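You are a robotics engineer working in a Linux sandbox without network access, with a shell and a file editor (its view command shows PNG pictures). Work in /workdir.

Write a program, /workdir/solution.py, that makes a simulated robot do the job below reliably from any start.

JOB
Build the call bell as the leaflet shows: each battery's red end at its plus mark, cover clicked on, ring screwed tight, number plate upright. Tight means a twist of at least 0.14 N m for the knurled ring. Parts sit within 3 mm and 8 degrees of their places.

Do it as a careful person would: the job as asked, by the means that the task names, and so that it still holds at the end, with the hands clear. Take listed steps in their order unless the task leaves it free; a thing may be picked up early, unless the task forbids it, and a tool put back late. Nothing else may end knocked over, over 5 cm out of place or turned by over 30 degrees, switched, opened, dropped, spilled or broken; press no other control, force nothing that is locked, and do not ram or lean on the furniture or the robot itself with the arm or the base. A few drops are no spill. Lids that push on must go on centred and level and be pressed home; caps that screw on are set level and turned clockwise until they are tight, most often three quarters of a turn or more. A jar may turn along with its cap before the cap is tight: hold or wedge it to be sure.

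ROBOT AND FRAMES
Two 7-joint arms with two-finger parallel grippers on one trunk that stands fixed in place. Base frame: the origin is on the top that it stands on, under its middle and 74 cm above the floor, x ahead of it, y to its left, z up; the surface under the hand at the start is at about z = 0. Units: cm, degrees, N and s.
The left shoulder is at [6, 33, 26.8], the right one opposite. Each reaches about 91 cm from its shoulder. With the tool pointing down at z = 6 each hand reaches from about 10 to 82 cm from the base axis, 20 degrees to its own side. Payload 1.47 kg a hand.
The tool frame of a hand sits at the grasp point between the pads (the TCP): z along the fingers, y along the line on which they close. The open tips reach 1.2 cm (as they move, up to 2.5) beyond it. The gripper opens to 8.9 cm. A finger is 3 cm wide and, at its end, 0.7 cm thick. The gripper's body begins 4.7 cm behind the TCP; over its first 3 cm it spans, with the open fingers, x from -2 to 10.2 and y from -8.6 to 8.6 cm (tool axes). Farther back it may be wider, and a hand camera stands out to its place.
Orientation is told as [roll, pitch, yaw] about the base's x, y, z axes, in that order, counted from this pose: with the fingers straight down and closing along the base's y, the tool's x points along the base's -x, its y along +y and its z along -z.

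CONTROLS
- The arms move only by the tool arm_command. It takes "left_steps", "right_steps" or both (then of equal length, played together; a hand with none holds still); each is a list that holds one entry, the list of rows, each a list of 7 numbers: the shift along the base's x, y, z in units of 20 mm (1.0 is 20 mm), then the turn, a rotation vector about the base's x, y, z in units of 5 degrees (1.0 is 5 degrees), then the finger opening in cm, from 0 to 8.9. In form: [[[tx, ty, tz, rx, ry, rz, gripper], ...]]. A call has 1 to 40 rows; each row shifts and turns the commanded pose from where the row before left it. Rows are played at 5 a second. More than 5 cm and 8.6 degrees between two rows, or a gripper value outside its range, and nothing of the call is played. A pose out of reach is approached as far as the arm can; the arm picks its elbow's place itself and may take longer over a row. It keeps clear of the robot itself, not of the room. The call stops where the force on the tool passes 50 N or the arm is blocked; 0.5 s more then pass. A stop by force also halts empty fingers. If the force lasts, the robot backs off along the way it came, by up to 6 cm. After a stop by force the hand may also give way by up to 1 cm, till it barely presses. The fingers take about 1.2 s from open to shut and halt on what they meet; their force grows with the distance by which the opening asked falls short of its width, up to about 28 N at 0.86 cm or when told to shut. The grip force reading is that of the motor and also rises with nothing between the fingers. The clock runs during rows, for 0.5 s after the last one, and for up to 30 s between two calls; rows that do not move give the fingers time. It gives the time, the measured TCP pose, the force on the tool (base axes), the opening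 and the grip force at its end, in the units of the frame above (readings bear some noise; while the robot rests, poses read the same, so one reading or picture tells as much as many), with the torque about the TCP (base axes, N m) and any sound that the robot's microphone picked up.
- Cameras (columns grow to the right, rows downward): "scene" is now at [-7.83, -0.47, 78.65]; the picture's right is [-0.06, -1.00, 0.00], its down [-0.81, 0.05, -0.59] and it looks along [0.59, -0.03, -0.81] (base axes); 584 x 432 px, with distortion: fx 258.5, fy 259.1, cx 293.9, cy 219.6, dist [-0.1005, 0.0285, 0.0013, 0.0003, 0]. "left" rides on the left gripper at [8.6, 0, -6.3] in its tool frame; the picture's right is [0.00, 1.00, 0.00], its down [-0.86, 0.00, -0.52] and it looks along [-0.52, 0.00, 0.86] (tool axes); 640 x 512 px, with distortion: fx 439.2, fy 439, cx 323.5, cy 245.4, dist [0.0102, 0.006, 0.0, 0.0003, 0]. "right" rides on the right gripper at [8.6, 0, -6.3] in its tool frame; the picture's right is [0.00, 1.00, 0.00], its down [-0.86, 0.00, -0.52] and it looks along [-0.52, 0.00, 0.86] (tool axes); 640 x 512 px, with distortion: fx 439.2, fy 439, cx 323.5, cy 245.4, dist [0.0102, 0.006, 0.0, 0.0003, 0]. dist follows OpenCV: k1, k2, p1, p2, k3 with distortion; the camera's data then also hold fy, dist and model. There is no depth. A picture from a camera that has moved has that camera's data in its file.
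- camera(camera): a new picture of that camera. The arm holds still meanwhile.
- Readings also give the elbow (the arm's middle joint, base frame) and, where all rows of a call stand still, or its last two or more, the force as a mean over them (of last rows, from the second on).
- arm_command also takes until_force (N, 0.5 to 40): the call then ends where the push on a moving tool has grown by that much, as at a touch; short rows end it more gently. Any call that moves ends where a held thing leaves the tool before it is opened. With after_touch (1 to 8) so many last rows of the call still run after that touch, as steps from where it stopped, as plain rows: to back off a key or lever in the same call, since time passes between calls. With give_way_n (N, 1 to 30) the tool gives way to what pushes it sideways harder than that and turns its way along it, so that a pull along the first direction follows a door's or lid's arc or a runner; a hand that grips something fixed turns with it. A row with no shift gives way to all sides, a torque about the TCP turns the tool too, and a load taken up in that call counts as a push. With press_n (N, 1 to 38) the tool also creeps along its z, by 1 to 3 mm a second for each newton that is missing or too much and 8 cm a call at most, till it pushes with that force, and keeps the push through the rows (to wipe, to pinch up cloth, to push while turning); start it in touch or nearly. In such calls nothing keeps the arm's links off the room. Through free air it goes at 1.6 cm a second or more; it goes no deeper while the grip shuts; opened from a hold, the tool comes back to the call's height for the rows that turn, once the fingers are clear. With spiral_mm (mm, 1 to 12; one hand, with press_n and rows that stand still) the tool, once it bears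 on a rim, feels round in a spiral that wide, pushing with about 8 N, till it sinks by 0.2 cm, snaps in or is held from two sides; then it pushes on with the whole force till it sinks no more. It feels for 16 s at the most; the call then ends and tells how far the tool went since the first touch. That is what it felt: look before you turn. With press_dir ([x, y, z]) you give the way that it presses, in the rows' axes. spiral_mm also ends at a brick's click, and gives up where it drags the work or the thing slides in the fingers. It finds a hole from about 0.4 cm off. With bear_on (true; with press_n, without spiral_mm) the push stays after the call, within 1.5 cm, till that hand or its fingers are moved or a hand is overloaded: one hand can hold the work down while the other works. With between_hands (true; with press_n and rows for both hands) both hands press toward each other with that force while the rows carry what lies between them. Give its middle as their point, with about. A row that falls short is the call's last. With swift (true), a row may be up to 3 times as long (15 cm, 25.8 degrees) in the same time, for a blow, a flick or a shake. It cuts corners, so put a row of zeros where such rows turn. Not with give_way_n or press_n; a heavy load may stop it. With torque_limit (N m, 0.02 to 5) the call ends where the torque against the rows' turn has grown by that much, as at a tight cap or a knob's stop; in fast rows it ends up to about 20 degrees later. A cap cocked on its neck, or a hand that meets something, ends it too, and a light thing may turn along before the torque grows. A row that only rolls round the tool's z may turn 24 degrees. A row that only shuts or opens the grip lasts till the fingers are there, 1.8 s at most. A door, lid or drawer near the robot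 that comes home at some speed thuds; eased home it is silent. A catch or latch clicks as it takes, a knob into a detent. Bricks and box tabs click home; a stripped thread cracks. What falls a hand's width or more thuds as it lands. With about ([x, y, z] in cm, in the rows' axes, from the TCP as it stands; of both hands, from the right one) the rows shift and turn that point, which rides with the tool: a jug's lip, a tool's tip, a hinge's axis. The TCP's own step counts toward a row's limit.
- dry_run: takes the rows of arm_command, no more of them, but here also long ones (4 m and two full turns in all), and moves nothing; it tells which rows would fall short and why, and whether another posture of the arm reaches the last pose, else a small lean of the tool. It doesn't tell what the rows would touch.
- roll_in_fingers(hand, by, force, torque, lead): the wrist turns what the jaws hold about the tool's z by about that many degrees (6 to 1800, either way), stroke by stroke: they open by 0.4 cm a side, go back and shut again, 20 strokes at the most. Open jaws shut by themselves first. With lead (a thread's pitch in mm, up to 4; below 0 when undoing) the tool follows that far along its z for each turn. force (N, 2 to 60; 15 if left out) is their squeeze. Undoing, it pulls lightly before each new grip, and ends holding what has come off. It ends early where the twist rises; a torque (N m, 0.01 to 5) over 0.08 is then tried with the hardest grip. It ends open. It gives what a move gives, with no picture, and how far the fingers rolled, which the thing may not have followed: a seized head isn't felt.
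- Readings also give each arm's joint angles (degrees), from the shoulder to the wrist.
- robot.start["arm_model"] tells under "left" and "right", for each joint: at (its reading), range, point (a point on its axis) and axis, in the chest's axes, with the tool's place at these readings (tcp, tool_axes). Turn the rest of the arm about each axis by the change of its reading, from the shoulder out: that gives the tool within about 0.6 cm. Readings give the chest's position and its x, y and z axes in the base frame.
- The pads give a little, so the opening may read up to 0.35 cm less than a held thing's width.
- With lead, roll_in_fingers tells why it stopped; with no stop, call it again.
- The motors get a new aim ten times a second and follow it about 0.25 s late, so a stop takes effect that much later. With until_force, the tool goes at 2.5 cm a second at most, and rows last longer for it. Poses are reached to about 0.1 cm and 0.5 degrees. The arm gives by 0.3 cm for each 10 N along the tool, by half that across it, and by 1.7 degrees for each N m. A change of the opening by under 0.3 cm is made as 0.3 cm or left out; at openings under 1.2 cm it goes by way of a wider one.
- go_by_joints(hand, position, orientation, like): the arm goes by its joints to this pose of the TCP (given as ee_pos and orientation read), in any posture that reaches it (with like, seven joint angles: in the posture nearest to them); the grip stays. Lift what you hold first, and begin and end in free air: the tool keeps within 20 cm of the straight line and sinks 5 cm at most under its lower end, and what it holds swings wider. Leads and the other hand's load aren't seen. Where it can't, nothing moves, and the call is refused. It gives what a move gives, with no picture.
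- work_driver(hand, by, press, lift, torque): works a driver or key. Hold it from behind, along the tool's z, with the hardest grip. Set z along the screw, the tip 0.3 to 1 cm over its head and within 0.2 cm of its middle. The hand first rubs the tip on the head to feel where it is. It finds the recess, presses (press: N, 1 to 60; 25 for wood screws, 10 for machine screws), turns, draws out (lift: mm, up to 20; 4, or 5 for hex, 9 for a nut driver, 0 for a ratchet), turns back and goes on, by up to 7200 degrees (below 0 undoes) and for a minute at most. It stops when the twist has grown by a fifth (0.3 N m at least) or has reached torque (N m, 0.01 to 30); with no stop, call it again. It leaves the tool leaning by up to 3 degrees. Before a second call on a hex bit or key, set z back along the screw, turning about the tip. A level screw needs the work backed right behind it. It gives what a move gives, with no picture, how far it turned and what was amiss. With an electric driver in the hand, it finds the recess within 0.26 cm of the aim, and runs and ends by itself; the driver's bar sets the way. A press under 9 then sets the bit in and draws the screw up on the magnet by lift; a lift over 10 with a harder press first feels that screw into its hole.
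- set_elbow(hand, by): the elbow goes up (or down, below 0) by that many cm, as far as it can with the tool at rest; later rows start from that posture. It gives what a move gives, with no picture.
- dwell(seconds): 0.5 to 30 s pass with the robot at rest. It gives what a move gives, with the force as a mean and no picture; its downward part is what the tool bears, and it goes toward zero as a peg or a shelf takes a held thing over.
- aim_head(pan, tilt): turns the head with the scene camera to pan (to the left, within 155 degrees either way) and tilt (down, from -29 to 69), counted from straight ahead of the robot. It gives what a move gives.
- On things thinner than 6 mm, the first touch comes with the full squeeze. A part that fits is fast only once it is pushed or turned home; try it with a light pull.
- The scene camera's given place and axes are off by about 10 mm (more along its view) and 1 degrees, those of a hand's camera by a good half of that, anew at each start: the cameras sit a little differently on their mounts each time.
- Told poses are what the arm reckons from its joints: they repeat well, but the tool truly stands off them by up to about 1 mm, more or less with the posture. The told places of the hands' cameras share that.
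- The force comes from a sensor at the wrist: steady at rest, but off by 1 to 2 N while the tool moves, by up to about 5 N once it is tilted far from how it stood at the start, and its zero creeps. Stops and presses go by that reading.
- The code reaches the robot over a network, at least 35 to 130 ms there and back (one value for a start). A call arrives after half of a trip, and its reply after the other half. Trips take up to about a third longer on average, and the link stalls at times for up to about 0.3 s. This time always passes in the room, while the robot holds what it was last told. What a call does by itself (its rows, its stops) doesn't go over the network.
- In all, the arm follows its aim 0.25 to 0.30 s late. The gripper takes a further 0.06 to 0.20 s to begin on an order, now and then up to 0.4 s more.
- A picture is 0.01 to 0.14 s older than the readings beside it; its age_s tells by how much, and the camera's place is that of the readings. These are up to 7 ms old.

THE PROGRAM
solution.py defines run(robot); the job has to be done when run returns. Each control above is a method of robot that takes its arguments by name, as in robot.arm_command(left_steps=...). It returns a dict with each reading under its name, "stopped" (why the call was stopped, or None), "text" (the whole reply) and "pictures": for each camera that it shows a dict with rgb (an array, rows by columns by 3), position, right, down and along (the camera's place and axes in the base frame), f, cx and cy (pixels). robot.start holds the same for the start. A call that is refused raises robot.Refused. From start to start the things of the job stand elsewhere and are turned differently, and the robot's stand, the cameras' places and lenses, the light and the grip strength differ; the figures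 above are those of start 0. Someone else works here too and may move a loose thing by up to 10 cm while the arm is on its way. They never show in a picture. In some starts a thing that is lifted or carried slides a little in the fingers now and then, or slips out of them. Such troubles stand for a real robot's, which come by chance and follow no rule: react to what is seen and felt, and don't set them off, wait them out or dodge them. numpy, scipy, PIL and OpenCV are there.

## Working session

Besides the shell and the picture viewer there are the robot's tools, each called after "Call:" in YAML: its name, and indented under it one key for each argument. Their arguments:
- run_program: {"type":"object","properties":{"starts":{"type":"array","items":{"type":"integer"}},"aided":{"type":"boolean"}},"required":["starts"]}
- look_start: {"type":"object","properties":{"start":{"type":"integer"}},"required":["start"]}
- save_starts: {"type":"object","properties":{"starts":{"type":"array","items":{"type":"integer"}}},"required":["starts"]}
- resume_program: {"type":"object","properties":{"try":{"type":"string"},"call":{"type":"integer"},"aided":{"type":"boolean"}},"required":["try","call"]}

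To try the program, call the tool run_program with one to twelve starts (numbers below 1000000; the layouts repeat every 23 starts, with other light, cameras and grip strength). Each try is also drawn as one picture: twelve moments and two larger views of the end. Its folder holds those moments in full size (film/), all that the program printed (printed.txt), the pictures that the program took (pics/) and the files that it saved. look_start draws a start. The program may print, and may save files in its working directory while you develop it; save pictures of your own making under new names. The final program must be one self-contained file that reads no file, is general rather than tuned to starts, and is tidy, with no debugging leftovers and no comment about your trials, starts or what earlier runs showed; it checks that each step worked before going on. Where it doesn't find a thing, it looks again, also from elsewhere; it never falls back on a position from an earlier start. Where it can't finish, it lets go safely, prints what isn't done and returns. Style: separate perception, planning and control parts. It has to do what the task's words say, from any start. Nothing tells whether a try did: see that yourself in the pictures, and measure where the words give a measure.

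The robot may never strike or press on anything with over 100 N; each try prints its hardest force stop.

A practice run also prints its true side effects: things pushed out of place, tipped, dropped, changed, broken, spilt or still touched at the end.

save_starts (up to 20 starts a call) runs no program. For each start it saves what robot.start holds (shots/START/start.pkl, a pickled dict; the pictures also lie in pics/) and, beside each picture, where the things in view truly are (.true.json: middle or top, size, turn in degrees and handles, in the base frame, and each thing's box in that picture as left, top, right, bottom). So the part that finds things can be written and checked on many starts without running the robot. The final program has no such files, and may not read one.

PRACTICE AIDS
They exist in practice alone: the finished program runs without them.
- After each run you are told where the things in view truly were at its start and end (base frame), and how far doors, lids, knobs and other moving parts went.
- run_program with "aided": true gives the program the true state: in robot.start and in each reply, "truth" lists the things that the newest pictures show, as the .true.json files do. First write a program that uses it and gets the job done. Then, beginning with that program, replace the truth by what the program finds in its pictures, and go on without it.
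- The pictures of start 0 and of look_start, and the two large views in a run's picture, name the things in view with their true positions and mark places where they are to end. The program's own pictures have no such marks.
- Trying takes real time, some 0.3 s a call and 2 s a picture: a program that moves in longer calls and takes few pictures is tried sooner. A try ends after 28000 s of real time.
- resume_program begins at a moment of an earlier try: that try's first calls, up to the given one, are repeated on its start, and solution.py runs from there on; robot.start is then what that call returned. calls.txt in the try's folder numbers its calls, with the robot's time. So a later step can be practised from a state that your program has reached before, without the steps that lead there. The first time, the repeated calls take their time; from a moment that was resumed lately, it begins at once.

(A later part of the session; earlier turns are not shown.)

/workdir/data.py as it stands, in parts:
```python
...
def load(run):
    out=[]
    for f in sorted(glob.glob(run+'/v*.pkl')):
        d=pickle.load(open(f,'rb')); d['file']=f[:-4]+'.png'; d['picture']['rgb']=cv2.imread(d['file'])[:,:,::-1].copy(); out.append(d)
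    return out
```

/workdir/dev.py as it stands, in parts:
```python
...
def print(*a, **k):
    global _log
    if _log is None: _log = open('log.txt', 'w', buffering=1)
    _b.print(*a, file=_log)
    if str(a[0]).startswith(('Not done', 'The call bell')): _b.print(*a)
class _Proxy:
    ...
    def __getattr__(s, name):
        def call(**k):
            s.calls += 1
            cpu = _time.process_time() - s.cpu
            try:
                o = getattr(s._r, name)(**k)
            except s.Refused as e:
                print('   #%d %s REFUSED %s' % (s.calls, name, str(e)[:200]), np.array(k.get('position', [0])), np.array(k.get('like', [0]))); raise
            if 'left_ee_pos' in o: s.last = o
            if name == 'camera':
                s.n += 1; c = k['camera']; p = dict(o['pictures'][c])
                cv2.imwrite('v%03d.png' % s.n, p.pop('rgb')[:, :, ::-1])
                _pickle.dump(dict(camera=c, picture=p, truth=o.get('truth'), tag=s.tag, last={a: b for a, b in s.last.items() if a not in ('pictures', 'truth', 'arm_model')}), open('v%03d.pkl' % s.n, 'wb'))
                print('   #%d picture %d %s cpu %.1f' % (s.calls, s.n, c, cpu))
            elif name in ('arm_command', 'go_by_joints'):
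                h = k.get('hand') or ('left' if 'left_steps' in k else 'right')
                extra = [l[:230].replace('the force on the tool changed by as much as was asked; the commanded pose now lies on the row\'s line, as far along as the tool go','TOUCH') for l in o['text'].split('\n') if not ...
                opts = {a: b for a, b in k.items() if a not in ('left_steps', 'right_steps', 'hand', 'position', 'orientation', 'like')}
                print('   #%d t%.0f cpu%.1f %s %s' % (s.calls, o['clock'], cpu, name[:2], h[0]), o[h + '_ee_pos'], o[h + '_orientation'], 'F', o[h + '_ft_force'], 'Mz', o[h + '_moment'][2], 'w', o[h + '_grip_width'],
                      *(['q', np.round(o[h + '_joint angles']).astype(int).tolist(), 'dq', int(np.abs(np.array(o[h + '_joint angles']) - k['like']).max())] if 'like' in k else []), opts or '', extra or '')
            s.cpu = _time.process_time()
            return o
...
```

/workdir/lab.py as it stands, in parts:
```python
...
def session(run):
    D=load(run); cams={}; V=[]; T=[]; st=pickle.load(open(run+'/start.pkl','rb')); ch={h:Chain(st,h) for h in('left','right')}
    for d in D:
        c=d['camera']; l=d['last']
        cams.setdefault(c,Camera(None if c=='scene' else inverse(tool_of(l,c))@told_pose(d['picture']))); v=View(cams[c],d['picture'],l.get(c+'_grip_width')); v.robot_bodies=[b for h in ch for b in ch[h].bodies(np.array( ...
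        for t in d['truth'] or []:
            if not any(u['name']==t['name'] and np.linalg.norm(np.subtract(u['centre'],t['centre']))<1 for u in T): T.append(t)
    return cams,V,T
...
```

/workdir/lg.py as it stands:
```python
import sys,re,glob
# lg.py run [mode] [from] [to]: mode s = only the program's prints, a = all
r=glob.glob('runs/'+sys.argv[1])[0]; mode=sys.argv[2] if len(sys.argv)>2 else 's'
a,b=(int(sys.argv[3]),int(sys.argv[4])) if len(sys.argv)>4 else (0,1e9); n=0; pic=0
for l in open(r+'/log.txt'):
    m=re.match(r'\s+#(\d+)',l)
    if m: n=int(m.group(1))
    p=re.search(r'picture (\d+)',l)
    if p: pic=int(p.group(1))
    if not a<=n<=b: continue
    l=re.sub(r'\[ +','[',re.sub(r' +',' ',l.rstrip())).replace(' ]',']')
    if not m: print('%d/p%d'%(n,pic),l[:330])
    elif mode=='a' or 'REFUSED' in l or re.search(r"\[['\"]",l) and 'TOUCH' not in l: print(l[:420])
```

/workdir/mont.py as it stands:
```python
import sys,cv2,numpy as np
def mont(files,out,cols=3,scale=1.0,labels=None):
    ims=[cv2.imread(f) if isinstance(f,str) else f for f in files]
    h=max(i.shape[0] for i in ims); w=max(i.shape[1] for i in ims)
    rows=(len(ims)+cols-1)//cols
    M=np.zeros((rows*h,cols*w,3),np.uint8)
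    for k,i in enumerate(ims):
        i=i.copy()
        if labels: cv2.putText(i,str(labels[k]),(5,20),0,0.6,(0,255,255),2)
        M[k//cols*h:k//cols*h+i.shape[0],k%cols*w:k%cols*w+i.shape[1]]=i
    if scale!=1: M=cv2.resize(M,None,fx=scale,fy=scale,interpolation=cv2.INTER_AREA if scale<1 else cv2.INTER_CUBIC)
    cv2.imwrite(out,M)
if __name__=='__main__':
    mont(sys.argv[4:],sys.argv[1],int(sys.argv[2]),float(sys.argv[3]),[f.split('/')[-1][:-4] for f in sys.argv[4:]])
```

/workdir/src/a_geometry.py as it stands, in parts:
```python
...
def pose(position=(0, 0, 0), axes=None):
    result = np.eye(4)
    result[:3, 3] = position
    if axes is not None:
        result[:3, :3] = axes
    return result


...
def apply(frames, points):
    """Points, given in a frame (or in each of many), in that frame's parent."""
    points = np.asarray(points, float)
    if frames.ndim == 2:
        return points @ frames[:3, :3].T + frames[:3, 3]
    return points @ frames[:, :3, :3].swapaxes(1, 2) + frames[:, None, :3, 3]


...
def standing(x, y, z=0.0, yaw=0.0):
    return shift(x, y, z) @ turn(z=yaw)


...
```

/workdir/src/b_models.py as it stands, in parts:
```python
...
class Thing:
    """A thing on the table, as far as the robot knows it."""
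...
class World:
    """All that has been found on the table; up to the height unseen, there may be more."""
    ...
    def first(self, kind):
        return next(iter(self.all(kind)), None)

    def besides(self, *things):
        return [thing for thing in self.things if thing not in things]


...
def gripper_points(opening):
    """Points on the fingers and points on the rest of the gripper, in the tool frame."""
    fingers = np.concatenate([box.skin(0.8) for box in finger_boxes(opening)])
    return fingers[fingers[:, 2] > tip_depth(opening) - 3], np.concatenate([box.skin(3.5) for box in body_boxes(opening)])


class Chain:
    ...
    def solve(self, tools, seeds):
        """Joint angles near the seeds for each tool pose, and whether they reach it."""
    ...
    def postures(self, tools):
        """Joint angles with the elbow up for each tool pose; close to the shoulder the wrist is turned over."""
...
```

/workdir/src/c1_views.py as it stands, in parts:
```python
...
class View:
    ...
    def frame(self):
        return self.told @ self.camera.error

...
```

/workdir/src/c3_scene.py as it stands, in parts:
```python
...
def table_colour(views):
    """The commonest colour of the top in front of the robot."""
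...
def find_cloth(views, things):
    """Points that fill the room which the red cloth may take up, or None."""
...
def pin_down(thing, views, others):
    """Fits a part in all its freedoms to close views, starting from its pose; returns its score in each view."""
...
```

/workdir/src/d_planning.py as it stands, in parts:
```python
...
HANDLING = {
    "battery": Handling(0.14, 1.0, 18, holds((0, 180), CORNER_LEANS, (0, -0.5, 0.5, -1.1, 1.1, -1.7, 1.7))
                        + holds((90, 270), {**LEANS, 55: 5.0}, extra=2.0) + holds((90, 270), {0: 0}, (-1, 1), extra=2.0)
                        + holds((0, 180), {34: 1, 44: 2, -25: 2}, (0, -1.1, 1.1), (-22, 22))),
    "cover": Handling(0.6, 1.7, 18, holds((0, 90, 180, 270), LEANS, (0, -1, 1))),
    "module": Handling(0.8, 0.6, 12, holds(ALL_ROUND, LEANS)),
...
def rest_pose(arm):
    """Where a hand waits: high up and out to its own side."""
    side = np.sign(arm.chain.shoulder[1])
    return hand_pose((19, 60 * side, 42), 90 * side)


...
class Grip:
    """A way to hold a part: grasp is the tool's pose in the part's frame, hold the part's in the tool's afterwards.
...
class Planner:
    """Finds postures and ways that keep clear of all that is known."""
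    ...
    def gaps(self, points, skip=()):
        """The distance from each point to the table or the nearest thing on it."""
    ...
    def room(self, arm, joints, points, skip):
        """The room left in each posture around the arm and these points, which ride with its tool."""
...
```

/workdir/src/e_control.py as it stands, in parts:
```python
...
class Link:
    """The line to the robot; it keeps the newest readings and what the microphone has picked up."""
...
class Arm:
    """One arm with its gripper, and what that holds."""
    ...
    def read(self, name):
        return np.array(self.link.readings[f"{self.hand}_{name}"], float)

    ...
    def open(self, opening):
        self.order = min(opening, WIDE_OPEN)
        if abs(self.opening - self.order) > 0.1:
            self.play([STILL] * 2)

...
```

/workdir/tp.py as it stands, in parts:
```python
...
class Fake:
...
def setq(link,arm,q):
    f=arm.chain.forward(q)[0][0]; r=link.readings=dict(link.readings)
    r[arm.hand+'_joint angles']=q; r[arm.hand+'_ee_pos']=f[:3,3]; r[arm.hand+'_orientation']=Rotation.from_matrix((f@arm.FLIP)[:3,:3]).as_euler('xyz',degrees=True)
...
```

```bash
cd /workdir && cat src/c1_views.py src/c2_search.py; cat tp.py | head -60; cat t2.py; cat lab.py
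```

```text
# ======================================================================================
# Perception: pictures, and models fitted to their edges
# ======================================================================================

def told_pose(picture):
    axes = np.transpose([picture["right"], picture["down"], picture["along"]])
    return pose(picture["position"], Rotation.from_matrix(axes).as_matrix())


class Camera:
    """What has been learned about a camera: how it truly sits, and how it shows the table's colour."""

    def __init__(self, mount=None):
        self.mount = mount
        self.error = np.eye(4)
        self.calibrated = False
        self.table = None


class View:
    """One picture, with the gripper's place at that moment if the camera rides on one."""

    def __init__(self, camera, picture, opening=None, robot_bodies=()):
        self.camera, self.opening, self.robot_bodies = camera, opening, list(robot_bodies)
        self.told = told_pose(picture)
        self.tool = None if camera.mount is None else self.told @ inverse(camera.mount)
        self.focal = np.array([picture["f"], picture.get("fy", picture["f"])], float)
        self.centre = np.array([picture["cx"], picture["cy"]], float)
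        self.lens = np.array(picture.get("dist", np.zeros(5)), float)
        self.rgb = cv2.GaussianBlur(np.asarray(picture["rgb"], np.float32)[..., :3], (0, 0), 0.8)
        self.size = np.array(self.rgb.shape[1::-1])
        self.cache = {}

    @property
    def frame(self):
        return self.told @ self.camera.error

    @property
    def eye(self):
        return self.frame[:3, 3]

    def project(self, points):
        back = inverse(self.frame)
        x, y, z = back[:3, :3] @ np.reshape(points, (-1, 3)).T + back[:3, 3:]
        x, y = x / np.maximum(z, 0.5), y / np.maximum(z, 0.5)
        k1, k2, p1, p2, k3 = self.lens
        r = np.minimum(x * x + y * y, 2.5)
        gain = 1 + r * (k1 + r * (k2 + r * k3)) + 2 * np.clip(p1 * y + p2 * x, -0.01, 0.01)
        pixels = np.stack([(x * gain + p2 * r) * self.focal[0], (y * gain + p1 * r) * self.focal[1]], -1) + self.centre
        return pixels.reshape(*np.shape(points)[:-1], 2)

    def on_level(self, pixels, height):
        """Where the rays through the pixels meet the level plane at that height."""
        matrix = np.c_[np.diag([*self.focal, 1])[:, :2], [*self.centre, 1]]
        flat = cv2.undistortPoints(np.array(pixels, float).reshape(-1, 1, 2), matrix, self.lens)[:, 0]
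        rays = np.c_[flat, np.ones(len(flat))] @ self.frame[:3, :3].T
        return self.eye + rays * ((height - self.eye[2]) / np.minimum(rays[:, 2:], -0.05))

    def indices(self, pixels):
        return tuple(np.clip(pixels[..., k] + 0.5, 0, self.size[k] - 1).astype(int) for k in (1, 0))

    def read(self, image, pixels):
        """The values of an image at the nearest pixels."""
        return image[self.indices(pixels)]

    def shows(self, points, things=()):
        """Which points lie in the picture, and are hidden neither by the fingers nor by the things."""
        pixels = self.project(points)
        shown = ((pixels > 4) & (pixels < self.size - 5)).all(1)
        if self.tool is not None:
            back = inverse(self.tool)
            eye, local = apply(back, self.eye), apply(back, points)
            for box in finger_boxes(self.opening) + link_boxes(self.opening):
                shown &= ~box.hides(eye, local, 0.15 if self.camera.calibrated else 1.3)
        nearer = points + 0.3 * unit(self.eye - points)
        for thing in things:
            if shown.any() and thing.may_hide(self.eye, points[shown]):
                shown &= ~thing.hides(self.eye, nearer, 1.0 if thing.kind == "leaflet" else 0.05)
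        return shown


def outline(thing, view, others, spacing=7.0):
    """Points on the thing's edges that the view shows, in the thing's frame, and the edges' normals in the picture."""
    step = spacing * np.linalg.norm(thing.middle - view.eye) / view.focal[0]
    eye = apply(inverse(thing.frame), view.eye)
    lines = [line for solid in thing.shape.solids + thing.shape.marks for line in solid.edges(eye, step)]
    points, directions = (np.concatenate(column) for column in zip(*lines))
    placed = apply(thing.frame, points)
    along = view.project(apply(thing.frame, points + 0.01 * directions)) - view.project(placed)
    shown = view.shows(placed, others) & ~thing.hides(view.eye, placed, -0.04)
    shown &= np.linalg.norm(along, axis=1) > 0.0025 * spacing / step
    if thing.shape.soft:
        across = 0.06 * unit(np.cross(points - eye, directions))
        beside = [thing.hides(view.eye, apply(thing.frame, 2 * (points + side * across) - eye), 0) for side in (-1, 1)]
        shown &= ~(beside[0] & beside[1])
    return points[shown], (unit(along) @ [[0, 1], [-1, 0]])[shown]


def nearest_edges(view, pixels, normals, reach):
    """The strongest edge within reach along each normal, and whether there is one."""
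    steps = np.arange(-reach - 1.5, reach + 1.6, 0.5)
    where = (pixels[:, None] + steps[:, None] * normals[:, None]).astype(np.float32)
    sideways = (normals @ [[0, 1], [-1, 0]]).astype(np.float32)[:, None]
    profile = sum(cv2.remap(view.rgb, where + k * sideways, None, cv2.INTER_LINEAR) for k in (-1.5, 0, 1.5)) / 3
    slope = np.linalg.norm(profile[:, 4:] - profile[:, :-4], axis=2)
    left, middle, right = slope[:, :-2], slope[:, 1:-1], slope[:, 2:]
    peaks = middle * (middle >= left) * (middle > right)
    best = (np.sqrt(peaks) * np.exp(-0.5 * (steps[3:-3] / reach) ** 2)).argmax(1)
    a, b, c = (values[np.arange(len(best)), best] for values in (left, peaks, right))
    offset = steps[3:-3][best] + 0.5 * np.clip(0.5 * (c - a) / np.maximum(2 * b - a - c, 1e-6), -1, 1)
    return pixels + offset[:, None] * normals, b > 3.0 + 0.02 * profile.mean((1, 2))


def fit_edges(thing, views, others, spread, reaches=(3, 2, 1.5), axes=None, camera=None):
    """Moves the thing, and a camera on its mount if one is given, till the model's edges lie on the pictures'.

    spread is how far the thing may go in each of its six freedoms (along the base's axes or the given ones).
    Returns the share of edge points that agree with each view.
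    """
    start, pivot = thing.frame, pose(thing.middle, axes)
    spread = np.r_[spread, [1.0] * 6 * (camera is not None)]

    def place(values):
        values = values * spread
        thing.frame = pivot @ nudge(values[:6]) @ inverse(pivot) @ start
        if camera is not None:
            camera.error = mount @ nudge(values[6:])

    def misses(values):
        place(values)
        return [((view.project(apply(thing.frame, points)) - edges) * normals).sum(1)
                for view, points, normals, edges, _ in matches]

    mount = None if camera is None else camera.error
    values = np.zeros(len(spread))
    for reach in reaches:
        matches = []
        for view in views:
            points, normals = outline(thing, view, others)
            if len(points):
                edges, found = nearest_edges(view, view.project(apply(thing.frame, points)), normals, reach)
                matches.append((view, points[found], normals[found], edges[found], len(points)))
        if sum(len(match[1]) for match in matches) < 12:
            place(np.zeros(len(spread)))
            return np.zeros(len(views))
        for _ in range(4):
            miss = np.concatenate(misses(values))
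            rates = np.transpose([np.concatenate(misses(values + step)) - miss for step in 0.01 * np.eye(len(values))]) / 0.01
            weighted = rates.T / (1 + (miss / (0.3 * reach)) ** 2)
            values = values - np.linalg.solve(weighted @ rates + np.eye(len(values)), weighted @ miss + values)
        place(values)
    shares = {match[0]: (np.abs(miss) < 1.0).sum() / match[4] for match, miss in zip(matches, misses(values))}
    return np.array([shares.get(view, 0.0) for view in views])


# ======================================================================================
# Perception: searching the pictures for things
# ======================================================================================

def ramp(values, zero, one):
    return np.clip((values - zero) / (one - zero), 0, 1)


def tones(view):
    """Lightness, redness and blueness of each pixel, on a log scale on which the table is zero."""
    logs = np.log((view.rgb * (120 / view.camera.table).astype(np.float32) + 6) / 126)
    return 0.6 * logs[..., 0] + 0.4 * logs[..., 1], logs[..., 0] - logs[..., 1], logs[..., 2] - logs[..., 1]


def likeness(view, colour):
    """How much each pixel looks like that colour, from 0 to 1."""
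    if colour not in view.cache:
        light, red, blue = tones(view)
        pale, ruddy = blue - red, red + 0.45 * blue
        view.cache[colour] = {
            "red": lambda: ramp(ruddy, 0.2, 0.4) * np.maximum(ramp(red + 0.8 * light, 0.2, 0.4), ramp(red, 0.78, 0.95)),
            "cloth": lambda: ramp(ruddy, 0.35, 0.5) * ramp(light, -1.5, -1.2) * ramp(red, 1.0, 0.85),
            "green": lambda: ramp(red, -0.05, -0.18) * ramp(blue, 0.03, -0.08) * ramp(light, 0.55, 0.35),
            "brass": lambda: np.maximum(ramp(blue, -0.28, -0.45) * ramp(red, -0.25, -0.1) * ramp(ruddy, 0.25, 0.1),
                                        ramp(light, 0.4, 0.55) * ramp(pale, 0.1, -0.1)),
            "dark": lambda: ramp(light, -0.25, -0.7) * ramp(ruddy, 0.45, 0.3) * ramp(blue, -0.55, -0.35),
            "white": lambda: ramp(pale, 0.04, 0.12) * ramp(light, -0.4, -0.1),
            "grey": lambda: ramp(pale, 0.02, 0.14) * ramp(light, 0.1, -0.1) * ramp(light, -1.1, -0.8) * ramp(ruddy, 0.1, 0.04),
            "print": lambda: ramp(pale, 0.04, 0.11) * ramp(light, -1.0, -0.6) * ramp(ruddy, 0.1, 0.04),
            "cream": lambda: ramp(pale, -0.24, -0.12) * ramp(light, -0.8, -0.4) * ramp(ruddy, 0.15, 0.08),
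            "wood": lambda: ramp(pale, -0.12, -0.24) * ramp(blue, -0.55, -0.38) * ramp(ruddy, 0.25, 0.12) * ramp(red, 0, 0.08),
        }[colour]().astype(np.float16)
    return view.cache[colour]


def edge_distances(view):
    """For eight directions of the normal, each pixel's distance from the nearest edge that runs so."""
    if "edges" not in view.cache:
        lifted = 16 * np.sqrt(view.rgb + 10)
        dx, dy = cv2.Sobel(lifted, cv2.CV_32F, 1, 0), cv2.Sobel(lifted, cv2.CV_32F, 0, 1)
        xx, xy, yy = (dx * dx).sum(2), (dx * dy).sum(2), (dy * dy).sum(2)
        strength, direction = np.sqrt(xx + yy), 0.5 * np.arctan2(2 * xy, xx - yy)
        low = max(14.0, 2.8 * float(np.median(strength)))
        slopes = [(4 * strength * wave(direction)).astype(np.int16) for wave in (np.cos, np.sin)]
        edges = cv2.Canny(*slopes, 4 * low, 7 * low, L2gradient=True) > 0
        view.cache["edges"] = np.stack([
            np.minimum(cv2.distanceTransform(np.uint8(~(edges & (np.cos(2 * direction - k * np.pi / 4) > 0.7))), cv2.DIST_L2, 3), 60)
            for k in range(8)]).astype(np.float16)
    return view.cache["edges"]


def open_pixels(view, things):
    """The part of the picture that shows neither the robot nor one of the things."""
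    mask = np.zeros(view.rgb.shape[:2], np.uint8)
    mask[2:-2, 2:-2] = 1
    bodies = [apply(thing.frame, solid.corners()) for thing in things if "board" not in thing.kind
              for solid in thing.shape.solids] + view.robot_bodies
    if view.tool is not None:
        swell = 0.1 if view.camera.calibrated else 1.0
        bodies += [apply(view.tool, box.corners(swell)) for box in finger_boxes(view.opening) + link_boxes(view.opening)]
    for corners in bodies:
        ahead = apply(inverse(view.frame), corners)[:, 2] > 0.6
        if ahead.any():
            cv2.fillConvexPoly(mask, cv2.convexHull(np.int32(np.rint(view.project(corners[ahead])))), 0)
    return mask


def scatter(frame, pivot, values):
    """Copies of a pose, each shifted and turned about the pivot by a row of values."""
    turns = Rotation.from_rotvec(values[:, 3:], degrees=True).as_matrix()
    frames = np.tile(frame, (len(values), 1, 1))
    frames[:, :3, :3] = turns @ frame[:3, :3]
    frames[:, :3, 3] = pivot + turns @ (frame[:3, 3] - pivot) + values[:, :3]
    return frames


class Search:
    """Looks for a thing in some views, leaving out the other things' pixels and what lies behind its supports."""

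    def __init__(self, thing, views, others, supports=()):
        self.thing, self.shape, self.views, self.supports = thing, thing.shape, views, supports
        self.masks = [open_pixels(view, others) for view in views]
        self.random = np.random.default_rng(0)

    def colour_score(self, frames):
        """For each pose, how well the colours are there where the thing would have them."""
        score = 1.0
        for colour, points in self.shape.paint.items():
            hits, seen = 0.0, 0.15
            for view, mask in zip(self.views, self.masks):
                pixels = view.project(apply(frames, points))
                visible = view.read(mask, pixels)
                hits = hits + (visible * view.read(likeness(view, colour), pixels)).mean(1, dtype=float)
                seen = seen + visible.mean(1)
            score = score * (hits / seen) ** (1 / len(self.shape.paint))
        return score

    def edge_score(self, frames, outlines, slack):
        """For each pose, the share of its outlines that lies within about slack cm of an edge."""
        hits, seen = 0.0, 0.15
        for view, mask, (points, normals) in zip(self.views, self.masks, outlines):
            if len(points):
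                pixels = view.project(apply(frames, points))
                bins = np.rint(np.arctan2(normals[:, 1], normals[:, 0]) * 8 / np.pi).astype(int) % 8
                tolerance = max(1.5, slack * view.focal[0] / np.linalg.norm(frames[0, :3, 3] - view.eye))
                gaps = edge_distances(view)[(bins, *view.indices(pixels))].astype(np.float32)
                visible = view.read(mask, pixels)
                hits = hits + (visible / (1 + (gaps / tolerance) ** 2)).mean(1)
                seen = seen + visible.mean(1)
        return hits / seen

    def outlines(self, thing):
        result = []
        for view in self.views:
            size = thing.shape.reach * view.focal[0] / np.linalg.norm(thing.middle - view.eye)
            result.append(outline(thing, view, self.supports, np.clip(size / 7, 3, 22)))
        return result

    def score(self, thing):
        frames = thing.frame[None]
        return float(np.sqrt(self.colour_score(frames) * self.edge_score(frames, self.outlines(thing), 0.05))[0])

    def refine(self, frame, spread, rounds=12, count=160, axes=np.eye(3)):
        """The best pose near the given one, by drawing poses ever closer around the best ones."""
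        thing = self.thing.at(frame)
        root = np.kron(np.eye(2), axes) * spread
        covariance = root @ root.T
        for index in range(rounds):
            if index % 3 == 0:
                outlines = self.outlines(thing)
            values = self.random.normal(size=(count, 6)) @ np.linalg.cholesky(covariance + 1e-8 * np.eye(6)).T
            frames = scatter(thing.frame, thing.middle, values)
            slack = 0.32 * np.sqrt(np.trace(covariance[:3, :3]))
            best = values[np.argsort(self.colour_score(frames) + 1.5 * self.edge_score(frames, outlines, slack))[-count // 9:]]
            thing.frame = scatter(thing.frame, thing.middle, best.mean(0)[None])[0]
            covariance = 0.35 * covariance + 0.65 * best.T @ best / len(best)
        return thing

    def guesses(self, rests, allowed, count):
        """Likely poses, each one of the resting poses shifted and turned on the table, that lie well apart."""
        colour, points = list(self.shape.paint.items())[-1]
        frames = []
        for view, mask in zip(self.views, self.masks):
            rows, columns = np.nonzero((likeness(view, colour) > 0.5) & (mask > 0))
            if len(rows):
                chosen = self.random.integers(len(rows), size=2500)
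                values = np.c_[np.zeros((2500, 5)), self.random.uniform(0, 360, 2500)]
                tries = scatter(np.eye(4), np.zeros(3), values) @ np.array(rests)[self.random.integers(len(rests), size=2500)]
                anchors = apply(tries, points[self.random.integers(len(points), size=2500)][:, None])[:, 0]
                tries[:, :2, 3] += (view.on_level(np.c_[columns, rows][chosen], anchors[:, 2:]) - anchors)[:, :2]
                frames.append(tries[allowed(tries[:, :3, 3])])
        frames = np.concatenate(frames) if frames else np.zeros((0, 4, 4))
        scores = self.colour_score(frames) if len(frames) else np.zeros(0)
        result = []
        while len(result) < count and len(frames) and scores.max() > 0.25:
            result.append(frames[scores.argmax()])
            apart = np.linalg.norm(frames[:, :3, 3] - result[-1][:3, 3], axis=1) > 0.6 * self.shape.reach
            frames, scores = frames[apart], scores[apart]
        return result

    def find(self, rests, allowed, count=4):
        """Where the views may show the thing, best first."""
        size = 0.12 * self.shape.reach + 0.3
        found = []
        for guess in self.guesses(rests, allowed, count):
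            for yaw in self.shape.mistakes:
                start = turned_about(apply(guess, self.shape.middle), yaw * UP, guess)
                thing = self.refine(start, (size, size, 0, 0, 0, 14), 9, 110)
                thing.score = self.score(thing)
                found.append(thing)
        return sorted(found, key=lambda thing: -thing.score)


from lab import *
import json
class Fake:
    def __init__(s,st): s.start=st
def setq(link,arm,q):
    f=arm.chain.forward(q)[0][0]; r=link.readings=dict(link.readings)
    r[arm.hand+'_joint angles']=q; r[arm.hand+'_ee_pos']=f[:3,3]; r[arm.hand+'_orientation']=Rotation.from_matrix((f@arm.FLIP)[:3,:3]).as_euler('xyz',degrees=True)
def truth_of(s):
    T=[]
    fs=[json.load(open(f))['things'] for k in (s,s+23) for f in glob.glob(f'shots/{k}/pics/*.true.json')]
    for r in RUNS:
        if int(r.split('start')[1])%23==s: fs+=[pickle.load(open(f,'rb'))['truth'] or [] for f in sorted(glob.glob(r+'/v*.pkl'))]
    for t in sum(fs,[]):
        if 'centre' in t and not any(u['name']==t['name'] and np.linalg.norm(np.subtract(u['centre'],t['centre']))<1.5 for u in T): T.append(t)
    return T
if __name__=='__main__':
  for s in map(int,sys.argv[1:]):
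    st=pickle.load(open(f'shots/{s}/start.pkl','rb')); link=Link(Fake(st)); arms=[Arm(link,h) for h in('left','right')]
    T=truth_of(s); w=from_truth(T); w.unseen=0; P=Planner(w,arms); t0=time.time()
    for a in arms:
        sd=np.sign(a.chain.shoulder[1]); a.rest=a.chain.postures(rest_pose(a)[None])[0][0]; setq(link,a,a.rest)
    foot=w.first('foot')
    if foot is None: print(s,'no foot'); continue
    S=seats([1,-1]); fitted=[]; line='%2d foot %s '%(s,foot.middle[:2].round())
    for k in STEPS:
        p=w.first(k)
        if p is None: line+='|%s -'%k[:3]; continue
        if p.frame[2,3]%1>.15 and p.frame[2,3]%1<.85 or k!='plate' and p.frame[2,3]<0: p.frame[2,3]=1
        goals=[g for x in S[k] for g in alike(p,foot.frame@x)]
        r=[P.transfer(a,p,goals) for a in arms]; b=int(r[1][0]<r[0][0]-2)
        line+='|%s %.1f/%.1f'%(k[:3],r[0][0],r[1][0])
        seat=S[k][0]
        if r[b][1]:
            g=r[b][1]; c,goal,q=P.placing(arms[b],p,g,g.hold,goals); line+=' p%.0f'%angle_between(g.hold[:3,2],-UP)
            seat=min(S[k],key=lambda x:np.linalg.norm((foot.frame@x-goal)[:3,3]))
        else: line+=' pick %s'%[len(P.pickings(a,p)) for a in arms]
        S[k]=[x for x in S[k] if x is not seat]; p.frame=foot.frame@seat
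        if k=='ring': line+=' stroke %s'%[P.stroke(a,p,Grip(p),6.45)[0] for a in arms]
        if k in('cover','battery'): line+=' n%d'%len(P.presses(arms[b],apply(p.frame,p.shape.corners[:,2].max()*UP),[p]))
        w.things.remove(p); fitted.append((p.shape,seat)); foot.shape=foot_shape(fitted)
    print(line,'%.0fs'%(time.time()-t0),flush=True)
from tp import *
for s in map(int,sys.argv[1:]):
    st=pickle.load(open(f'shots/{s}/start.pkl','rb')); link=Link(Fake(st)); arms=[Arm(link,h) for h in('left','right')]
    T=truth_of(s); w=from_truth(T); w.unseen=0; P=Planner(w,arms); t0=time.time()
    for a in arms: a.rest=a.chain.postures(rest_pose(a)[None])[0][0]; setq(link,a,a.rest)
    foot=w.first('foot'); S=seats([1,-1])
    for p in w.all('battery'):
        if abs(p.frame[2,3]-.8)<.05: p.frame[2,3]=1
        if p.middle[0]>21: continue
        line='%d %s'%(s,p.middle[:2].round())
        for c,a,g,q in P.transfers(arms,p,[foot.frame@x for x in S['battery']],P.free_places(p,foot))[:3]:
            line+=' | %s %.1f w%.1f p%.0f c%.1f %s r%s'%(a.hand[0],c,g.wide,angle_between(g.hold[:3,2],-UP),g.cost,'FLIP' if abs(q[4])>80 else '',len(P.route(a,q) or []))
        print(line,'%.0fs'%(time.time()-t0),flush=True)
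import sys,time
from data import *
from mont import mont
_src=''.join(open(f).read() for f in sorted(glob.glob('src/*.py')))
exec(compile(_src,'ALL','exec')); open('ALL','w').write(_src)
np.set_printoptions(precision=2,suppress=True,linewidth=200)
exec(open('collect.py').read().split('def run')[0])
def tool_of(l,h): return pose(l[h+'_ee_pos'],Rotation.from_euler('xyz',l[h+'_orientation'],degrees=True).as_matrix())@turn(y=180)
def session(run):
    D=load(run); cams={}; V=[]; T=[]; st=pickle.load(open(run+'/start.pkl','rb')); ch={h:Chain(st,h) for h in('left','right')}
    for d in D:
        c=d['camera']; l=d['last']
        cams.setdefault(c,Camera(None if c=='scene' else inverse(tool_of(l,c))@told_pose(d['picture']))); v=View(cams[c],d['picture'],l.get(c+'_grip_width')); v.robot_bodies=[b for h in ch for b in ch[h].bodies(np.array(l[h+'_joint angles']))[:1 if h==c else None]]+[m.corners() for m in MAST]; v.tag=d['tag']; v.name=c; v.file=d['file']; v.last=l; V.append(v)
        for t in d['truth'] or []:
            if not any(u['name']==t['name'] and np.linalg.norm(np.subtract(u['centre'],t['centre']))<1 for u in T): T.append(t)
    return cams,V,T
def draw(view,things,others=(),box=None,zoom=2,gamma=.7,size=None):
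    im=cv2.imread(view.file); 
    if box is None:
        c=view.project(things[0].middle); r=size or int(things[0].shape.reach*view.focal[0]/np.linalg.norm(things[0].middle-view.eye)*1.2); box=(int(c[0]-r),int(c[1]-r),2*r,2*r); zoom=zoom*190/(2*r)
    M=np.array([[zoom,0,(.5-box[0])*zoom-.5],[0,zoom,(.5-box[1])*zoom-.5]])
    im=cv2.warpAffine((255*(im/255.)**gamma).astype(np.uint8),M,(int(box[2]*zoom),int(box[3]*zoom)),flags=cv2.INTER_CUBIC)
    for t in things:
        P,_=outline(t,view,[o for o in list(others)+list(things) if o is not t])
        for u in view.project(apply(t.frame,P))@M[:,:2].T+M[:,2]: cv2.circle(im,tuple(int(x*16) for x in u),16,(255,255,0),-1,cv2.LINE_AA,4)
    return im
```

```bash
cd /workdir && python - <<'E'
import re
s=open('dev.py').read()
s=s.replace("if not l.startswith(('left_', 'right_', 'clock', 'chest', 'head'))]","if not l.startswith(('left_', 'right_', 'clock', 'chest', 'head')) and 'joints allow' not in l]")
open('dev.py','w').write(s)
s=open('lg.py').read()
s=s.replace("    if not m: print(","    l=re.sub(r\"\\[?[\\\"'](left|right) joints allow[^\\]]*\\][\\\"'],? ?\\]?\",'',l)\n    if not m: print(")
open('lg.py','w').write(s)
E
python lg.py 017_start3 s; python lg.py 017_start3 a 28 45 | cut -c1-260
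```

```text
15/p5 stock [('leaflet', [68.8, -7.7, 13.2], -1, 0.43), ('foot', [49.4, 17.4, 1.3], 175, 0.0), ('battery board', [30.6, 13.4, 0.5], -175, 0.71), ('parts board', [71.2, 17.6, 1.0], -175, 0.72), ('battery', [27.6, 18.1, 1.7], -85, 0.84), ('battery', [35.1, 22.9, 1.7], -59, 0.77), ('cover', [34.7, 10.1, 2.1], -63, 0.79), ('module', [64.1
25/p10 calibrate [0.89 0.64 0.87 0.92 0.83] [-0.35 0. 0.42 -0.27 0.43 0.74] [49.22 17.41 0.] 174.50103873062557
25/p10 stock [('leaflet', [68.4, -7.5, 13.2], -1, 0.43), ('foot', [49.2, 17.4, 1.3], 175, 0.0), ('battery board', [30.5, 13.6, 0.5], -175, 0.76), ('parts board', [70.9, 17.5, 1.0], -176, 0.74), ('battery', [27.6, 18.4, 1.7], -85, 0.86), ('battery', [35.1, 23.2, 1.7], -58, 0.85), ('cover', [34.6, 10.4, 2.1], 116, 0.88), ('module', [64.0
29/p12 locate battery [27.62 18.42 1.69] yaw -85.2 tilt 0.0 [0.75 0.76]
29/p12  refit battery board [0.74 0.83] [0.02 0.02 -0.02 -0.01 -0.01 0.12]
29/p12  board [30.5 13.58 0.48] -175.24590429650323
29/p12  misfit 19.38 -0.71 10.3
29/p12  misfit 16.70 -0.71 169.7
29/p12 plans [('left', np.float64(5.0), 0.0), ('left', np.float64(5.1), 1.5), ('left', np.float64(5.8), 2.0), ('left', np.float64(5.8), 1.0)]
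32/p13  check battery 0.90 [-0.02 0.03 -0. 0.01 0. -0.31]
39/p14  load battery [0.72 0.76 0.73 0.66] change [0.14 -0.04 -0.14 0.11 -1.22 -0.1] score 0.67
39/p14 battery: there is no free place for it
39/p14 battery: there is no free place for it
39/p14 battery: there is no free place for it
39/p14 battery: there is no free place for it
39/p14 battery: there is no free place for it
39/p14 battery: there is no free place for it
39/p14 battery: there is no free place for it
39/p14 battery: there is no free place for it
39/p14 battery: there is no free place for it
39/p14 battery: there is no free place for it
39/p14 battery: there is no free place for it
39/p14 battery: there is no free place for it
39/p14 Not done: battery, battery, cover, module, button, ring, plate (the battery could not be fitted)
39/p14 there is no free place for it
 #28 t55 cpu0.1 go l [26.78, 15.51, 12.89] [0.1, -13.1, 74.7] F [0.2, 0.5, -0.1] Mz -0.01 w 8.88 q [47, -26, 1, 158, -13, 56, -49] dq 1
 #29 picture 12 left cpu 0.0
29/p12 locate battery [27.62 18.42 1.69] yaw -85.2 tilt 0.0 [0.75 0.76]
29/p12  refit battery board [0.74 0.83] [0.02 0.02 -0.02 -0.01 -0.01 0.12]
29/p12  board [30.5 13.58 0.48] -175.24590429650323
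29/p12  misfit 19.38 -0.71 10.3
29/p12  misfit 16.70 -0.71 169.7
29/p12 plans [('left', np.float64(5.0), 0.0), ('left', np.float64(5.1), 1.5), ('left', np.float64(5.8), 2.0), ('left', np.float64(5.8), 1.0)]
 #30 t59 cpu2.3 ar l [26.81, 15.52, 12.89] [0.1, -13.1, 74.9] F [0.2, 0.5, 0.0] Mz 0.0 w 2.28 
 #31 t64 cpu0.1 go l [27.63, 18.31, 10.05] [0.1, 24.9, -85.0] F [0.0, 0.0, -0.3] Mz -0.01 w 2.28 q [44, -13, 2, 153, -17, 61, 152] dq 2
 #32 picture 13 left cpu 0.0
32/p13  check battery 0.90 [-0.02 0.03 -0. 0.01 0. -0.31]
 #33 t66 cpu0.0 ar l [27.65, 18.34, 5.84] [0.0, 25.0, -85.6] F [0.3, 0.0, -0.2] Mz 0.0 w 2.28 {'until_force': 12} 
 #34 t68 cpu0.0 ar l [27.54, 18.32, 5.73] [0.0, 25.0, -85.6] F [0.0, 0.2, -0.2] Mz -0.01 w 2.28 {'until_force': 12} 
 #35 t68 cpu0.0 ar l [27.66, 18.33, 5.85] [0.0, 24.9, -85.6] F [0.1, 0.2, -0.2] Mz -0.01 w 2.28 {'until_force': 12} 
 #36 t71 cpu0.0 ar l [27.61, 18.3, 4.05] [0.0, 25.0, -85.6] F [-0.1, 0.3, -0.1] Mz -0.01 w 2.28 {'until_force': 5} 
 #37 t72 cpu0.0 ar l [27.6, 18.33, 4.04] [0.0, 25.2, -85.6] F [0.0, 0.3, 0.5] Mz 0.01 w 1.36 
 #38 t74 cpu0.0 ar l [27.53, 18.32, 8.04] [0.0, 25.2, -85.6] F [0.2, 0.4, -0.5] Mz 0.0 w 1.36 
 #39 picture 14 left cpu 0.0
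39/p14  load battery [0.72 0.76 0.73 0.66] change [0.14 -0.04 -0.14 0.11 -1.22 -0.1] score 0.67
39/p14 battery: there is no free place for it
39/p14 battery: there is no free place for it
39/p14 battery: there is no free place for it
39/p14 battery: there is no free place for it
39/p14 battery: there is no free place for it
39/p14 battery: there is no free place for it
39/p14 battery: there is no free place for it
39/p14 battery: there is no free place for it
39/p14 battery: there is no free place for it
39/p14 battery: there is no free place for it
39/p14 battery: there is no free place for it
39/p14 battery: there is no free place for it
39/p14 Not done: battery, battery, cover, module, button, ring, plate (the battery could not be fitted)
39/p14 there is no free place for it
 #40 t79 cpu2.1 go l [18.99, 59.93, 42.01] [0.1, 0.1, -89.6] F [-0.4, 0.4, -0.5] Mz 0.0 w 1.36 q [-60, -31, -3, 114, -2, 97, 28] dq 1
```

```bash
cd /workdir && python lg.py 017_start0 s 135 400 | cut -c1-170 | awk '!s[$0]++' | head -70; python lg.py 017_start0 a 160 173 | cut -c1-250; cat collect.py | head -40; cat data.py
```

```text
137/p35  load cover [0.86 0.97 0.97 0.93] change [-0.03 -0. 0.04 -0.12 -1.05 0.07] score 0.59
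137/p35  foot [0.79 0.74] change [0. -0.01 -0.03 -0.04 -0.01 0.11]
143/p36  load cover [1.01 0.99 0.9 0.65] change [-0.02 0.02 0. -0.04 -0.21 0.22] score 0.52
143/p36  foot [0.8 0.75] change [0.02 -0.01 -0.03 -0.05 0.01 0.03]
150/p36  first touch 0.06
156/p38  refit foot [0.84 0.73] [-0.04 0.03 0. 0.02 -0.01 -0.07]
156/p38 locate cover [55.87 9.48 2.54] yaw 96.2 tilt 1.5 [0.84 0.82]
156/p38  misfit 0.04 0.07 1.4
162/p38  touch 0.14
163/p38  pressed -0.05 heard: snap
169/p40  refit foot [0.9 0.65] [-0. -0.01 -0.01 0.01 -0. -0.05]
169/p40 locate cover [55.86 9.49 2.38] yaw 95.4 tilt 0.9 [0.83 0.83]
169/p40  misfit 0.02 -0.09 0.4
173/p42 locate module [69.37 4.3 2.03] yaw 123.2 tilt 0.0 [0.71 0.75]
173/p42  refit parts board [0.78 0.68] [0.01 -0.15 -0.02 -0.02 -0. -0.17]
173/p42  misfit 13.00 -0.41 0.0
173/p42 plans [('left', np.float64(1.9), 0.7), ('left', np.float64(2.0), 0.7), ('left', np.float64(2.0), 0.7), ('left', np.float64(2.4), 0.0)]
177/p43  check module 0.82 [0. -0.01 0. -0.03 -0.12 0.]
184/p44  load module [0.93 0.82 0.81 0.48] change [0.05 0.01 0.01 -0. -0.15 -0.] score 0.65
187/p45  load module [0.9 0.79 0.77 0.8] change [-0. -0. -0. -0.01 -0.12 -0.] score 0.64
187/p45  foot [0.8 0.74] change [0.04 -0.06 -0. -0. -0.01 -0.04]
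194/p46  load module [0.8 0.69 0.73 0.46] change [-0. -0. -0. -0. 0.16 -0.] score 0.61
194/p46  foot [0.77 0.72] change [-0.02 0.02 -0.02 0.02 -0.01 0.03]
201/p46  first touch -0.02
207/p48  refit foot [0.8 0.82] [0.01 0.01 -0.02 -0.01 0.01 0.13]
207/p48 locate module [56.52 2.13 2.44] yaw 126.1 tilt 0.7 [0.61 0.79]
207/p48  misfit 0.08 -0.00 0.7
211/p50 locate button [65.59 11.28 1.73] yaw -151.9 tilt 0.0 [0.77 0.83]
211/p50  refit parts board [0.93 0.5] [-0.05 0. -0.02 -0. -0.02 0.02]
211/p50  misfit 12.85 -2.01 0.0
211/p50 plans [('left', np.float64(0.3), 0.0), ('left', np.float64(0.3), 0.0), ('left', np.float64(0.5), 0.0), ('left', np.float64(0.7), 0.0)]
213/p51  check button 0.84 [-0.02 0. -0. 0.01 -0.03 -0.]
220/p52  load button [0.97 0.91 0.76 0.55] change [0.01 0.01 0. -0. -0.1 0.] score 0.56
223/p53  load button [1.03 0.89 0.89 0.74] change [0.01 0. 0. -0.01 -0.09 -0.] score 0.74
223/p53  foot [0.77 0.72] change [0.01 0.03 -0.05 -0.06 0.01 0.2]
230/p54  load button [1.03 0.91 0.67 0.67] change [0. -0. 0. 0. -0.21 -0.] score 0.73
230/p54  foot [0.69 0.6] change [0. -0.04 -0.03 -0.04 0. -0.25]
237/p54  first touch 0.49
238/p54 button: it did not go into its seat
240/p55  load button [0.99 0.95 0.59 0.55] change [-0. -0. 0. -0. 0.18 -0.] score 0.73
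240/p55  foot [0.79 0.72] change [-0.01 0.01 -0.06 -0.06 0.01 0.23]
247/p56  load button [1.03 0.65 0.59 0.67] change [0. 0.01 0. -0. -0.2 0.] score 0.75
247/p56  foot [0.71 0.58] change [0.01 0.02 -0.03 -0.01 -0.01 -0.15]
254/p56  first touch -0.03
260/p58  refit foot [0.68 0.85] [-0.02 -0.02 -0.01 -0. -0.01 -0.21]
260/p58 locate button [56.59 2.19 3.7] yaw -172.7 tilt 3.8 [0.76 0.73]
260/p58  misfit 0.09 -0.03 3.8
265/p60 locate ring [82.68 3.6 1.83] yaw 171.1 tilt 17.9 [0.78 0.79]
265/p60  refit parts board [0.81 0.81] [0.01 -0.01 -0. 0.01 0.01 0.24]
265/p60  misfit 26.15 -1.17 17.9
265/p60 plans []
265/p60 ring: there is no way to get hold of it
269/p62 locate ring [82.7 3.6 1.81] yaw 169.4 tilt 17.7 [0.8 0.8]
269/p62  refit parts board [0.83 0.87] [0.01 -0.01 -0. 0. 0.01 0.]
269/p62  misfit 26.17 -1.19 17.7
269/p62 plans []
269/p62 ring: there is no way to get hold of it
273/p64 locate ring [82.7 3.6 1.81] yaw 172.5 tilt 17.7 [0.79 0.8]
273/p64  refit parts board [0.83 0.83] [-0. -0. -0. 0. 0.01 0.03]
273/p64  misfit 26.17 -1.19 17.7
273/p64 plans []
273/p64 ring: there is no way to get hold of it
277/p66 locate ring [82.7 3.6 1.81] yaw 172.6 tilt 17.6 [0.79 0.79]
277/p66  refit parts board [0.84 0.82] [0. 0. -0. 0. 0.01 0.01]
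277/p66  misfit 26.17 -1.20 17.6
277/p66 plans []
277/p66 ring: there is no way to get hold of it
281/p68 locate ring [82.7 3.6 1.81] yaw 169.4 tilt 17.7 [0.79 0.8]
281/p68  refit parts board [0.84 0.85] [-0. 0. -0. 0. 0.01 -0.02]
281/p68  misfit 26.17 -1.19 17.7
 #160 t265 cpu0.0 ar l [55.86, 9.56, 7.53] [0.1, 0.4, -149.9] F [-0.6, -0.1, 0.2] Mz -0.02 w 0.0 {'until_force': 12} 
 #161 t266 cpu0.0 ar l [55.9, 9.49, 7.43] [-0.1, -0.1, -150.4] F [-0.4, -0.2, 0.3] Mz -0.02 w 0.0 {'until_force': 12} 
 #162 t270 cpu0.0 ar l [55.92, 9.5, 6.11] [-0.1, -0.1, -150.0] F [-0.5, -0.2, 1.2] Mz -0.02 w 0.0 {'until_force': 4.5} 'stopped in row 13 (left hand): TOUCHt']
162/p38  touch 0.14
 #163 t273 cpu0.0 ar l [56.0, 9.48, 5.92] [0.1, 0.0, -150.0] F [-16.9, 7.2, 34.9] Mz -0.04 w 0.0 {'press_n': 36, 'press_dir': [0.0, 0.0, -1.0]} 'heard: snap']
163/p38  pressed -0.05 heard: snap
 #164 t275 cpu0.0 ar l [55.81, 9.53, 7.0] [0.0, -0.1, -149.9] F [-0.1, -0.3, 0.2] Mz -0.02 w 0.0 
 #165 t277 cpu0.0 ar l [55.82, 9.53, 6.98] [0.0, -0.1, -149.9] F [-0.1, -0.2, 0.1] Mz -0.02 w 5.01 
 #166 t278 cpu0.2 go l [56.17, 9.63, 14.13] [0.0, 0.0, -149.9] F [-0.3, -0.3, 0.4] Mz -0.02 w 5.01 q [25, 21, 0, 104, 0, 55, 55] dq 0
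 #167 picture 39 left cpu 0.0
 #168 t281 cpu0.1 go l [57.93, 7.45, 13.73] [0.0, -12.8, 134.9] F [-0.5, 0.0, 0.0] Mz -0.04 w 5.01 q [27, 36, 0, 80, -4, 76, -16] dq 0
 #169 picture 40 left cpu 0.0
169/p40  refit foot [0.9 0.65] [-0. -0.01 -0.01 0.01 -0. -0.05]
169/p40 locate cover [55.86 9.49 2.38] yaw 95.4 tilt 0.9 [0.83 0.83]
169/p40  misfit 0.02 -0.09 0.4
 #170 t283 cpu0.7 go l [69.53, 4.11, 13.62] [0.2, -0.1, 120.1] F [-0.1, -0.2, 0.2] Mz -0.02 w 5.01 q [24, 56, 1, 48, -1, 77, -35] dq 0
 #171 picture 41 left cpu 0.0
 #172 t285 cpu0.1 go l [67.26, 2.33, 13.24] [0.1, -13.1, 44.8] F [-0.1, -0.3, 0.7] Mz -0.01 w 5.01 q [30, 46, 1, 66, -15, 65, -99] dq 2
 #173 picture 42 left cpu 0.0
173/p42 locate module [69.37 4.3 2.03] yaw 123.2 tilt 0.0 [0.71 0.75]
173/p42  refit parts board [0.78 0.68] [0.01 -0.15 -0.02 -0.02 -0. -0.17]
173/p42  misfit 13.00 -0.41 0.0
173/p42 plans [('left', np.float64(1.9), 0.7), ('left', np.float64(2.0), 0.7), ('left', np.float64(2.0), 0.7), ('left', np.float64(2.4), 0.0)]
NAMES={'call bell foot':'foot','bell battery':'battery','battery cover':'cover','radio module':'module','bell button':'button','knurled ring':'ring','table number plate':'plate','battery board':'battery board','bell parts board':'parts board','call bell leaflet':'leaflet'}
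def from_truth(truth):
    w=World()
    for t in truth:
        if t['name'] in NAMES:
            k=NAMES[t['name']]; c=t['centre']
            f=standing(c[0],c[1],c[2]-t['size'][2]/2,t['yaw'])
            if k=='battery': f=standing(*c,t['yaw']+90)@shift(z=-.7)
            w.things.append(Thing(k,f))
        elif 'shirt' in t['name']:
            c=np.array(t['centre']); P=grid(np.arange(-12,13,2),np.arange(-12,13,2),np.arange(0,12,2))
            w.cloth=cKDTree(P[np.hypot(P[:,0],P[:,1])+P[:,2]*.7<12]+[c[0],c[1],0])
    return w
def run(robot):
    link=Link(robot); arms=[Arm(link,h) for h in('left','right')]; L,R=arms
    for a in arms: a.line(shift(z=max(0,38-a.tool[2,3]))@a.tool,12)
    for a,s in((R,-1),(L,1)):
        q,ok=a.chain.postures(np.array([hand_pose((28,36*s,38),90*s)])); a.go(q[0])
    link.call('aim_head',pan=10,tilt=60)
    robot.tag='scene'; o=link.call('camera',camera='scene'); T=list(o['truth'])
    w=from_truth(T); P=Planner(w,arms)
    def go(a,qs):
        for q in qs[:4]:
            r=P.route(a,q)
            if r is None: print('no route'); continue
            try:
                for s in r: a.go(s)
                return True
            except Trouble as e: print(e)
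        print('FAILED')
    def shot(a,tag):
        robot.tag=tag; o=link.call('camera',camera=a.hand)
        for t in o['truth']:
            if not any(u['name']==t['name'] and np.linalg.norm(np.subtract(u['centre'],t['centre']))<1 for u in T): T.append(t); print('NEW',t['name'],t['centre'])
        P.world=from_truth(T)
        return o['pictures'][a.hand]['position']
    for a,x,y in [(L,38,36),(L,24,8),(L,46,10),(L,68,10)]:
        if go(a,P.viewpoints(a,np.array([x,y,0.]),52,tilts=(0,10,20))): shot(a,'survey')
    def visit(a,t,n,d):
        eyes=[]
import glob,pickle,cv2,numpy as np
RUNS=sorted(glob.glob('runs/015_*')+glob.glob('runs/016_*'),key=lambda r:int(r.split('start')[1]))
def load(run):
    out=[]
    for f in sorted(glob.glob(run+'/v*.pkl')):
        d=pickle.load(open(f,'rb')); d['file']=f[:-4]+'.png'; d['picture']['rgb']=cv2.imread(d['file'])[:,:,::-1].copy(); out.append(d)
    return out
```

```bash
cd /workdir && cat >> dev.py <<'E'
_transfers = Planner.transfers
def _dump(self, arms, part, goals, asides):
    link = arms[0].link; w = self.world
    _pickle.dump(dict(things=[(t.kind, t.frame) for t in w.things], part=w.things.index(part), cloth=None if w.cloth is None else w.cloth.data, goals=goals,
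                      rests=[a.rest for a in self.arms], last={a: b for a, b in link.readings.items() if a not in ('pictures', 'truth', 'arm_model')}), open('state%03d.pkl' % link.robot.calls, 'wb'))
    return _transfers(self, arms, part, goals, asides)
Planner.transfers = _dump
E
cat > t3.py <<'E'
from tp import *
run='runs/017_start0'
cams,V,T=session(run)
st=pickle.load(open(run+'/start.pkl','rb')); link=Link(Fake(st)); arms=[Arm(link,h) for h in('left','right')]
import ast
line=[l for l in open(run+'/log.txt') if l.startswith('stock')][-1]
w=World(); w.unseen=0
for k,m,y,s in eval(line[6:].replace('np.float64','')):
    t=Thing(k,standing(*m,y)); t.frame=t.frame@pose(-t.shape.middle)
    if k in('leaflet','foot','battery board','parts board','ring','plate'): w.things.append(t)
vs=V[1:5]; vs[0].camera.table=table_colour(vs); w.cloth=find_cloth(vs,w.things)
ring=w.first('ring'); close=V[58:60]
print(pin_down(ring,close,w.besides(ring)), ring.middle, ring.frame[:3,2])
P=Planner(w,arms)
for a in arms: a.rest=a.chain.postures(rest_pose(a)[None])[0][0]; setq(link,a,a.rest)
a=arms[0]
for way in HANDLING['ring'].ways:
    g=Grip(ring,*way); tool=(ring.frame@g.grasp)[None]
    low,ok=a.chain.postures(tool); high,ok2=a.chain.solve(pose(6*ring.frame[:3,2])@tool,low)
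    if ok[0]:
        f,b=gripper_points(g.wide); ff=apply(tool,f)
        print(way[:2],ok2[0],low[0].round(),'J4hi %.0f'%high[0,3],'near %.2f far %.2f'%(P.gaps(ff,[ring]).min(),P.room(a,low,b,[ring])[0]),'cloth %.1f'%w.cloth.query(ff[0])[0].min())
E
python t3.py
```

```text
[0.8  0.81] [82.93  3.09  2.8 ] [ 0.3  -0.    0.95]Traceback (most recent call last):
  File "/workdir/t3.py", line 22, in <module>
    print(way[:2],ok2[0],low[0].round(),'J4hi %.0f'%high[0,3],'near %.2f far %.2f'%(P.gaps(ff,[ring]).min(),P.room(a,low,b,[ring])[0]),'cloth %.1f'%w.cloth.query(ff[0])[0].min())
                                                                                                                                                    ^^^^^^^^^^^^^
AttributeError: 'NoneType' object has no attribute 'query'
```

```bash
cd /workdir && sed -i "s/,'cloth %.1f'%w.cloth.query(ff\[0\])\[0\].min())/)/" t3.py && sed -i 's/^ring=w.first/cams["left"].error=nudge(eval("["+",".join([l for l in open(run+"\/log.txt") if l.startswith("calibrate")][0].split("[")[2].split("]")[0].split())+"]")); cams["left"].calibrated=True\nring=w.first/' t3.py && python t3.py; python - <<'E'
import cv2
from mont import mont
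ims=[cv2.imread('/workdir/runs/017_start0/v%03d.png'%i) for i in (5,59,60)]
cv2.imwrite('/workdir/v/a.png',cv2.hconcat([cv2.resize(i,None,fx=.7,fy=.7) for i in ims]))
E
```

```text
[0.78 0.79] [82.69  3.6   1.83] [0.31 0.   0.95]
(150, 46) False [ 16.  76.   5.  39.  21.  40. -29.] J4hi 17 near 1.05 far 0.99
(165, 46) False [19. 72.  2. 46.  7. 33. -4.] J4hi 23 near 1.22 far 1.22
(180, 46) False [23. 74. -2. 40. -8. 38. 23.] J4hi 16 near 0.97 far 0.71
```

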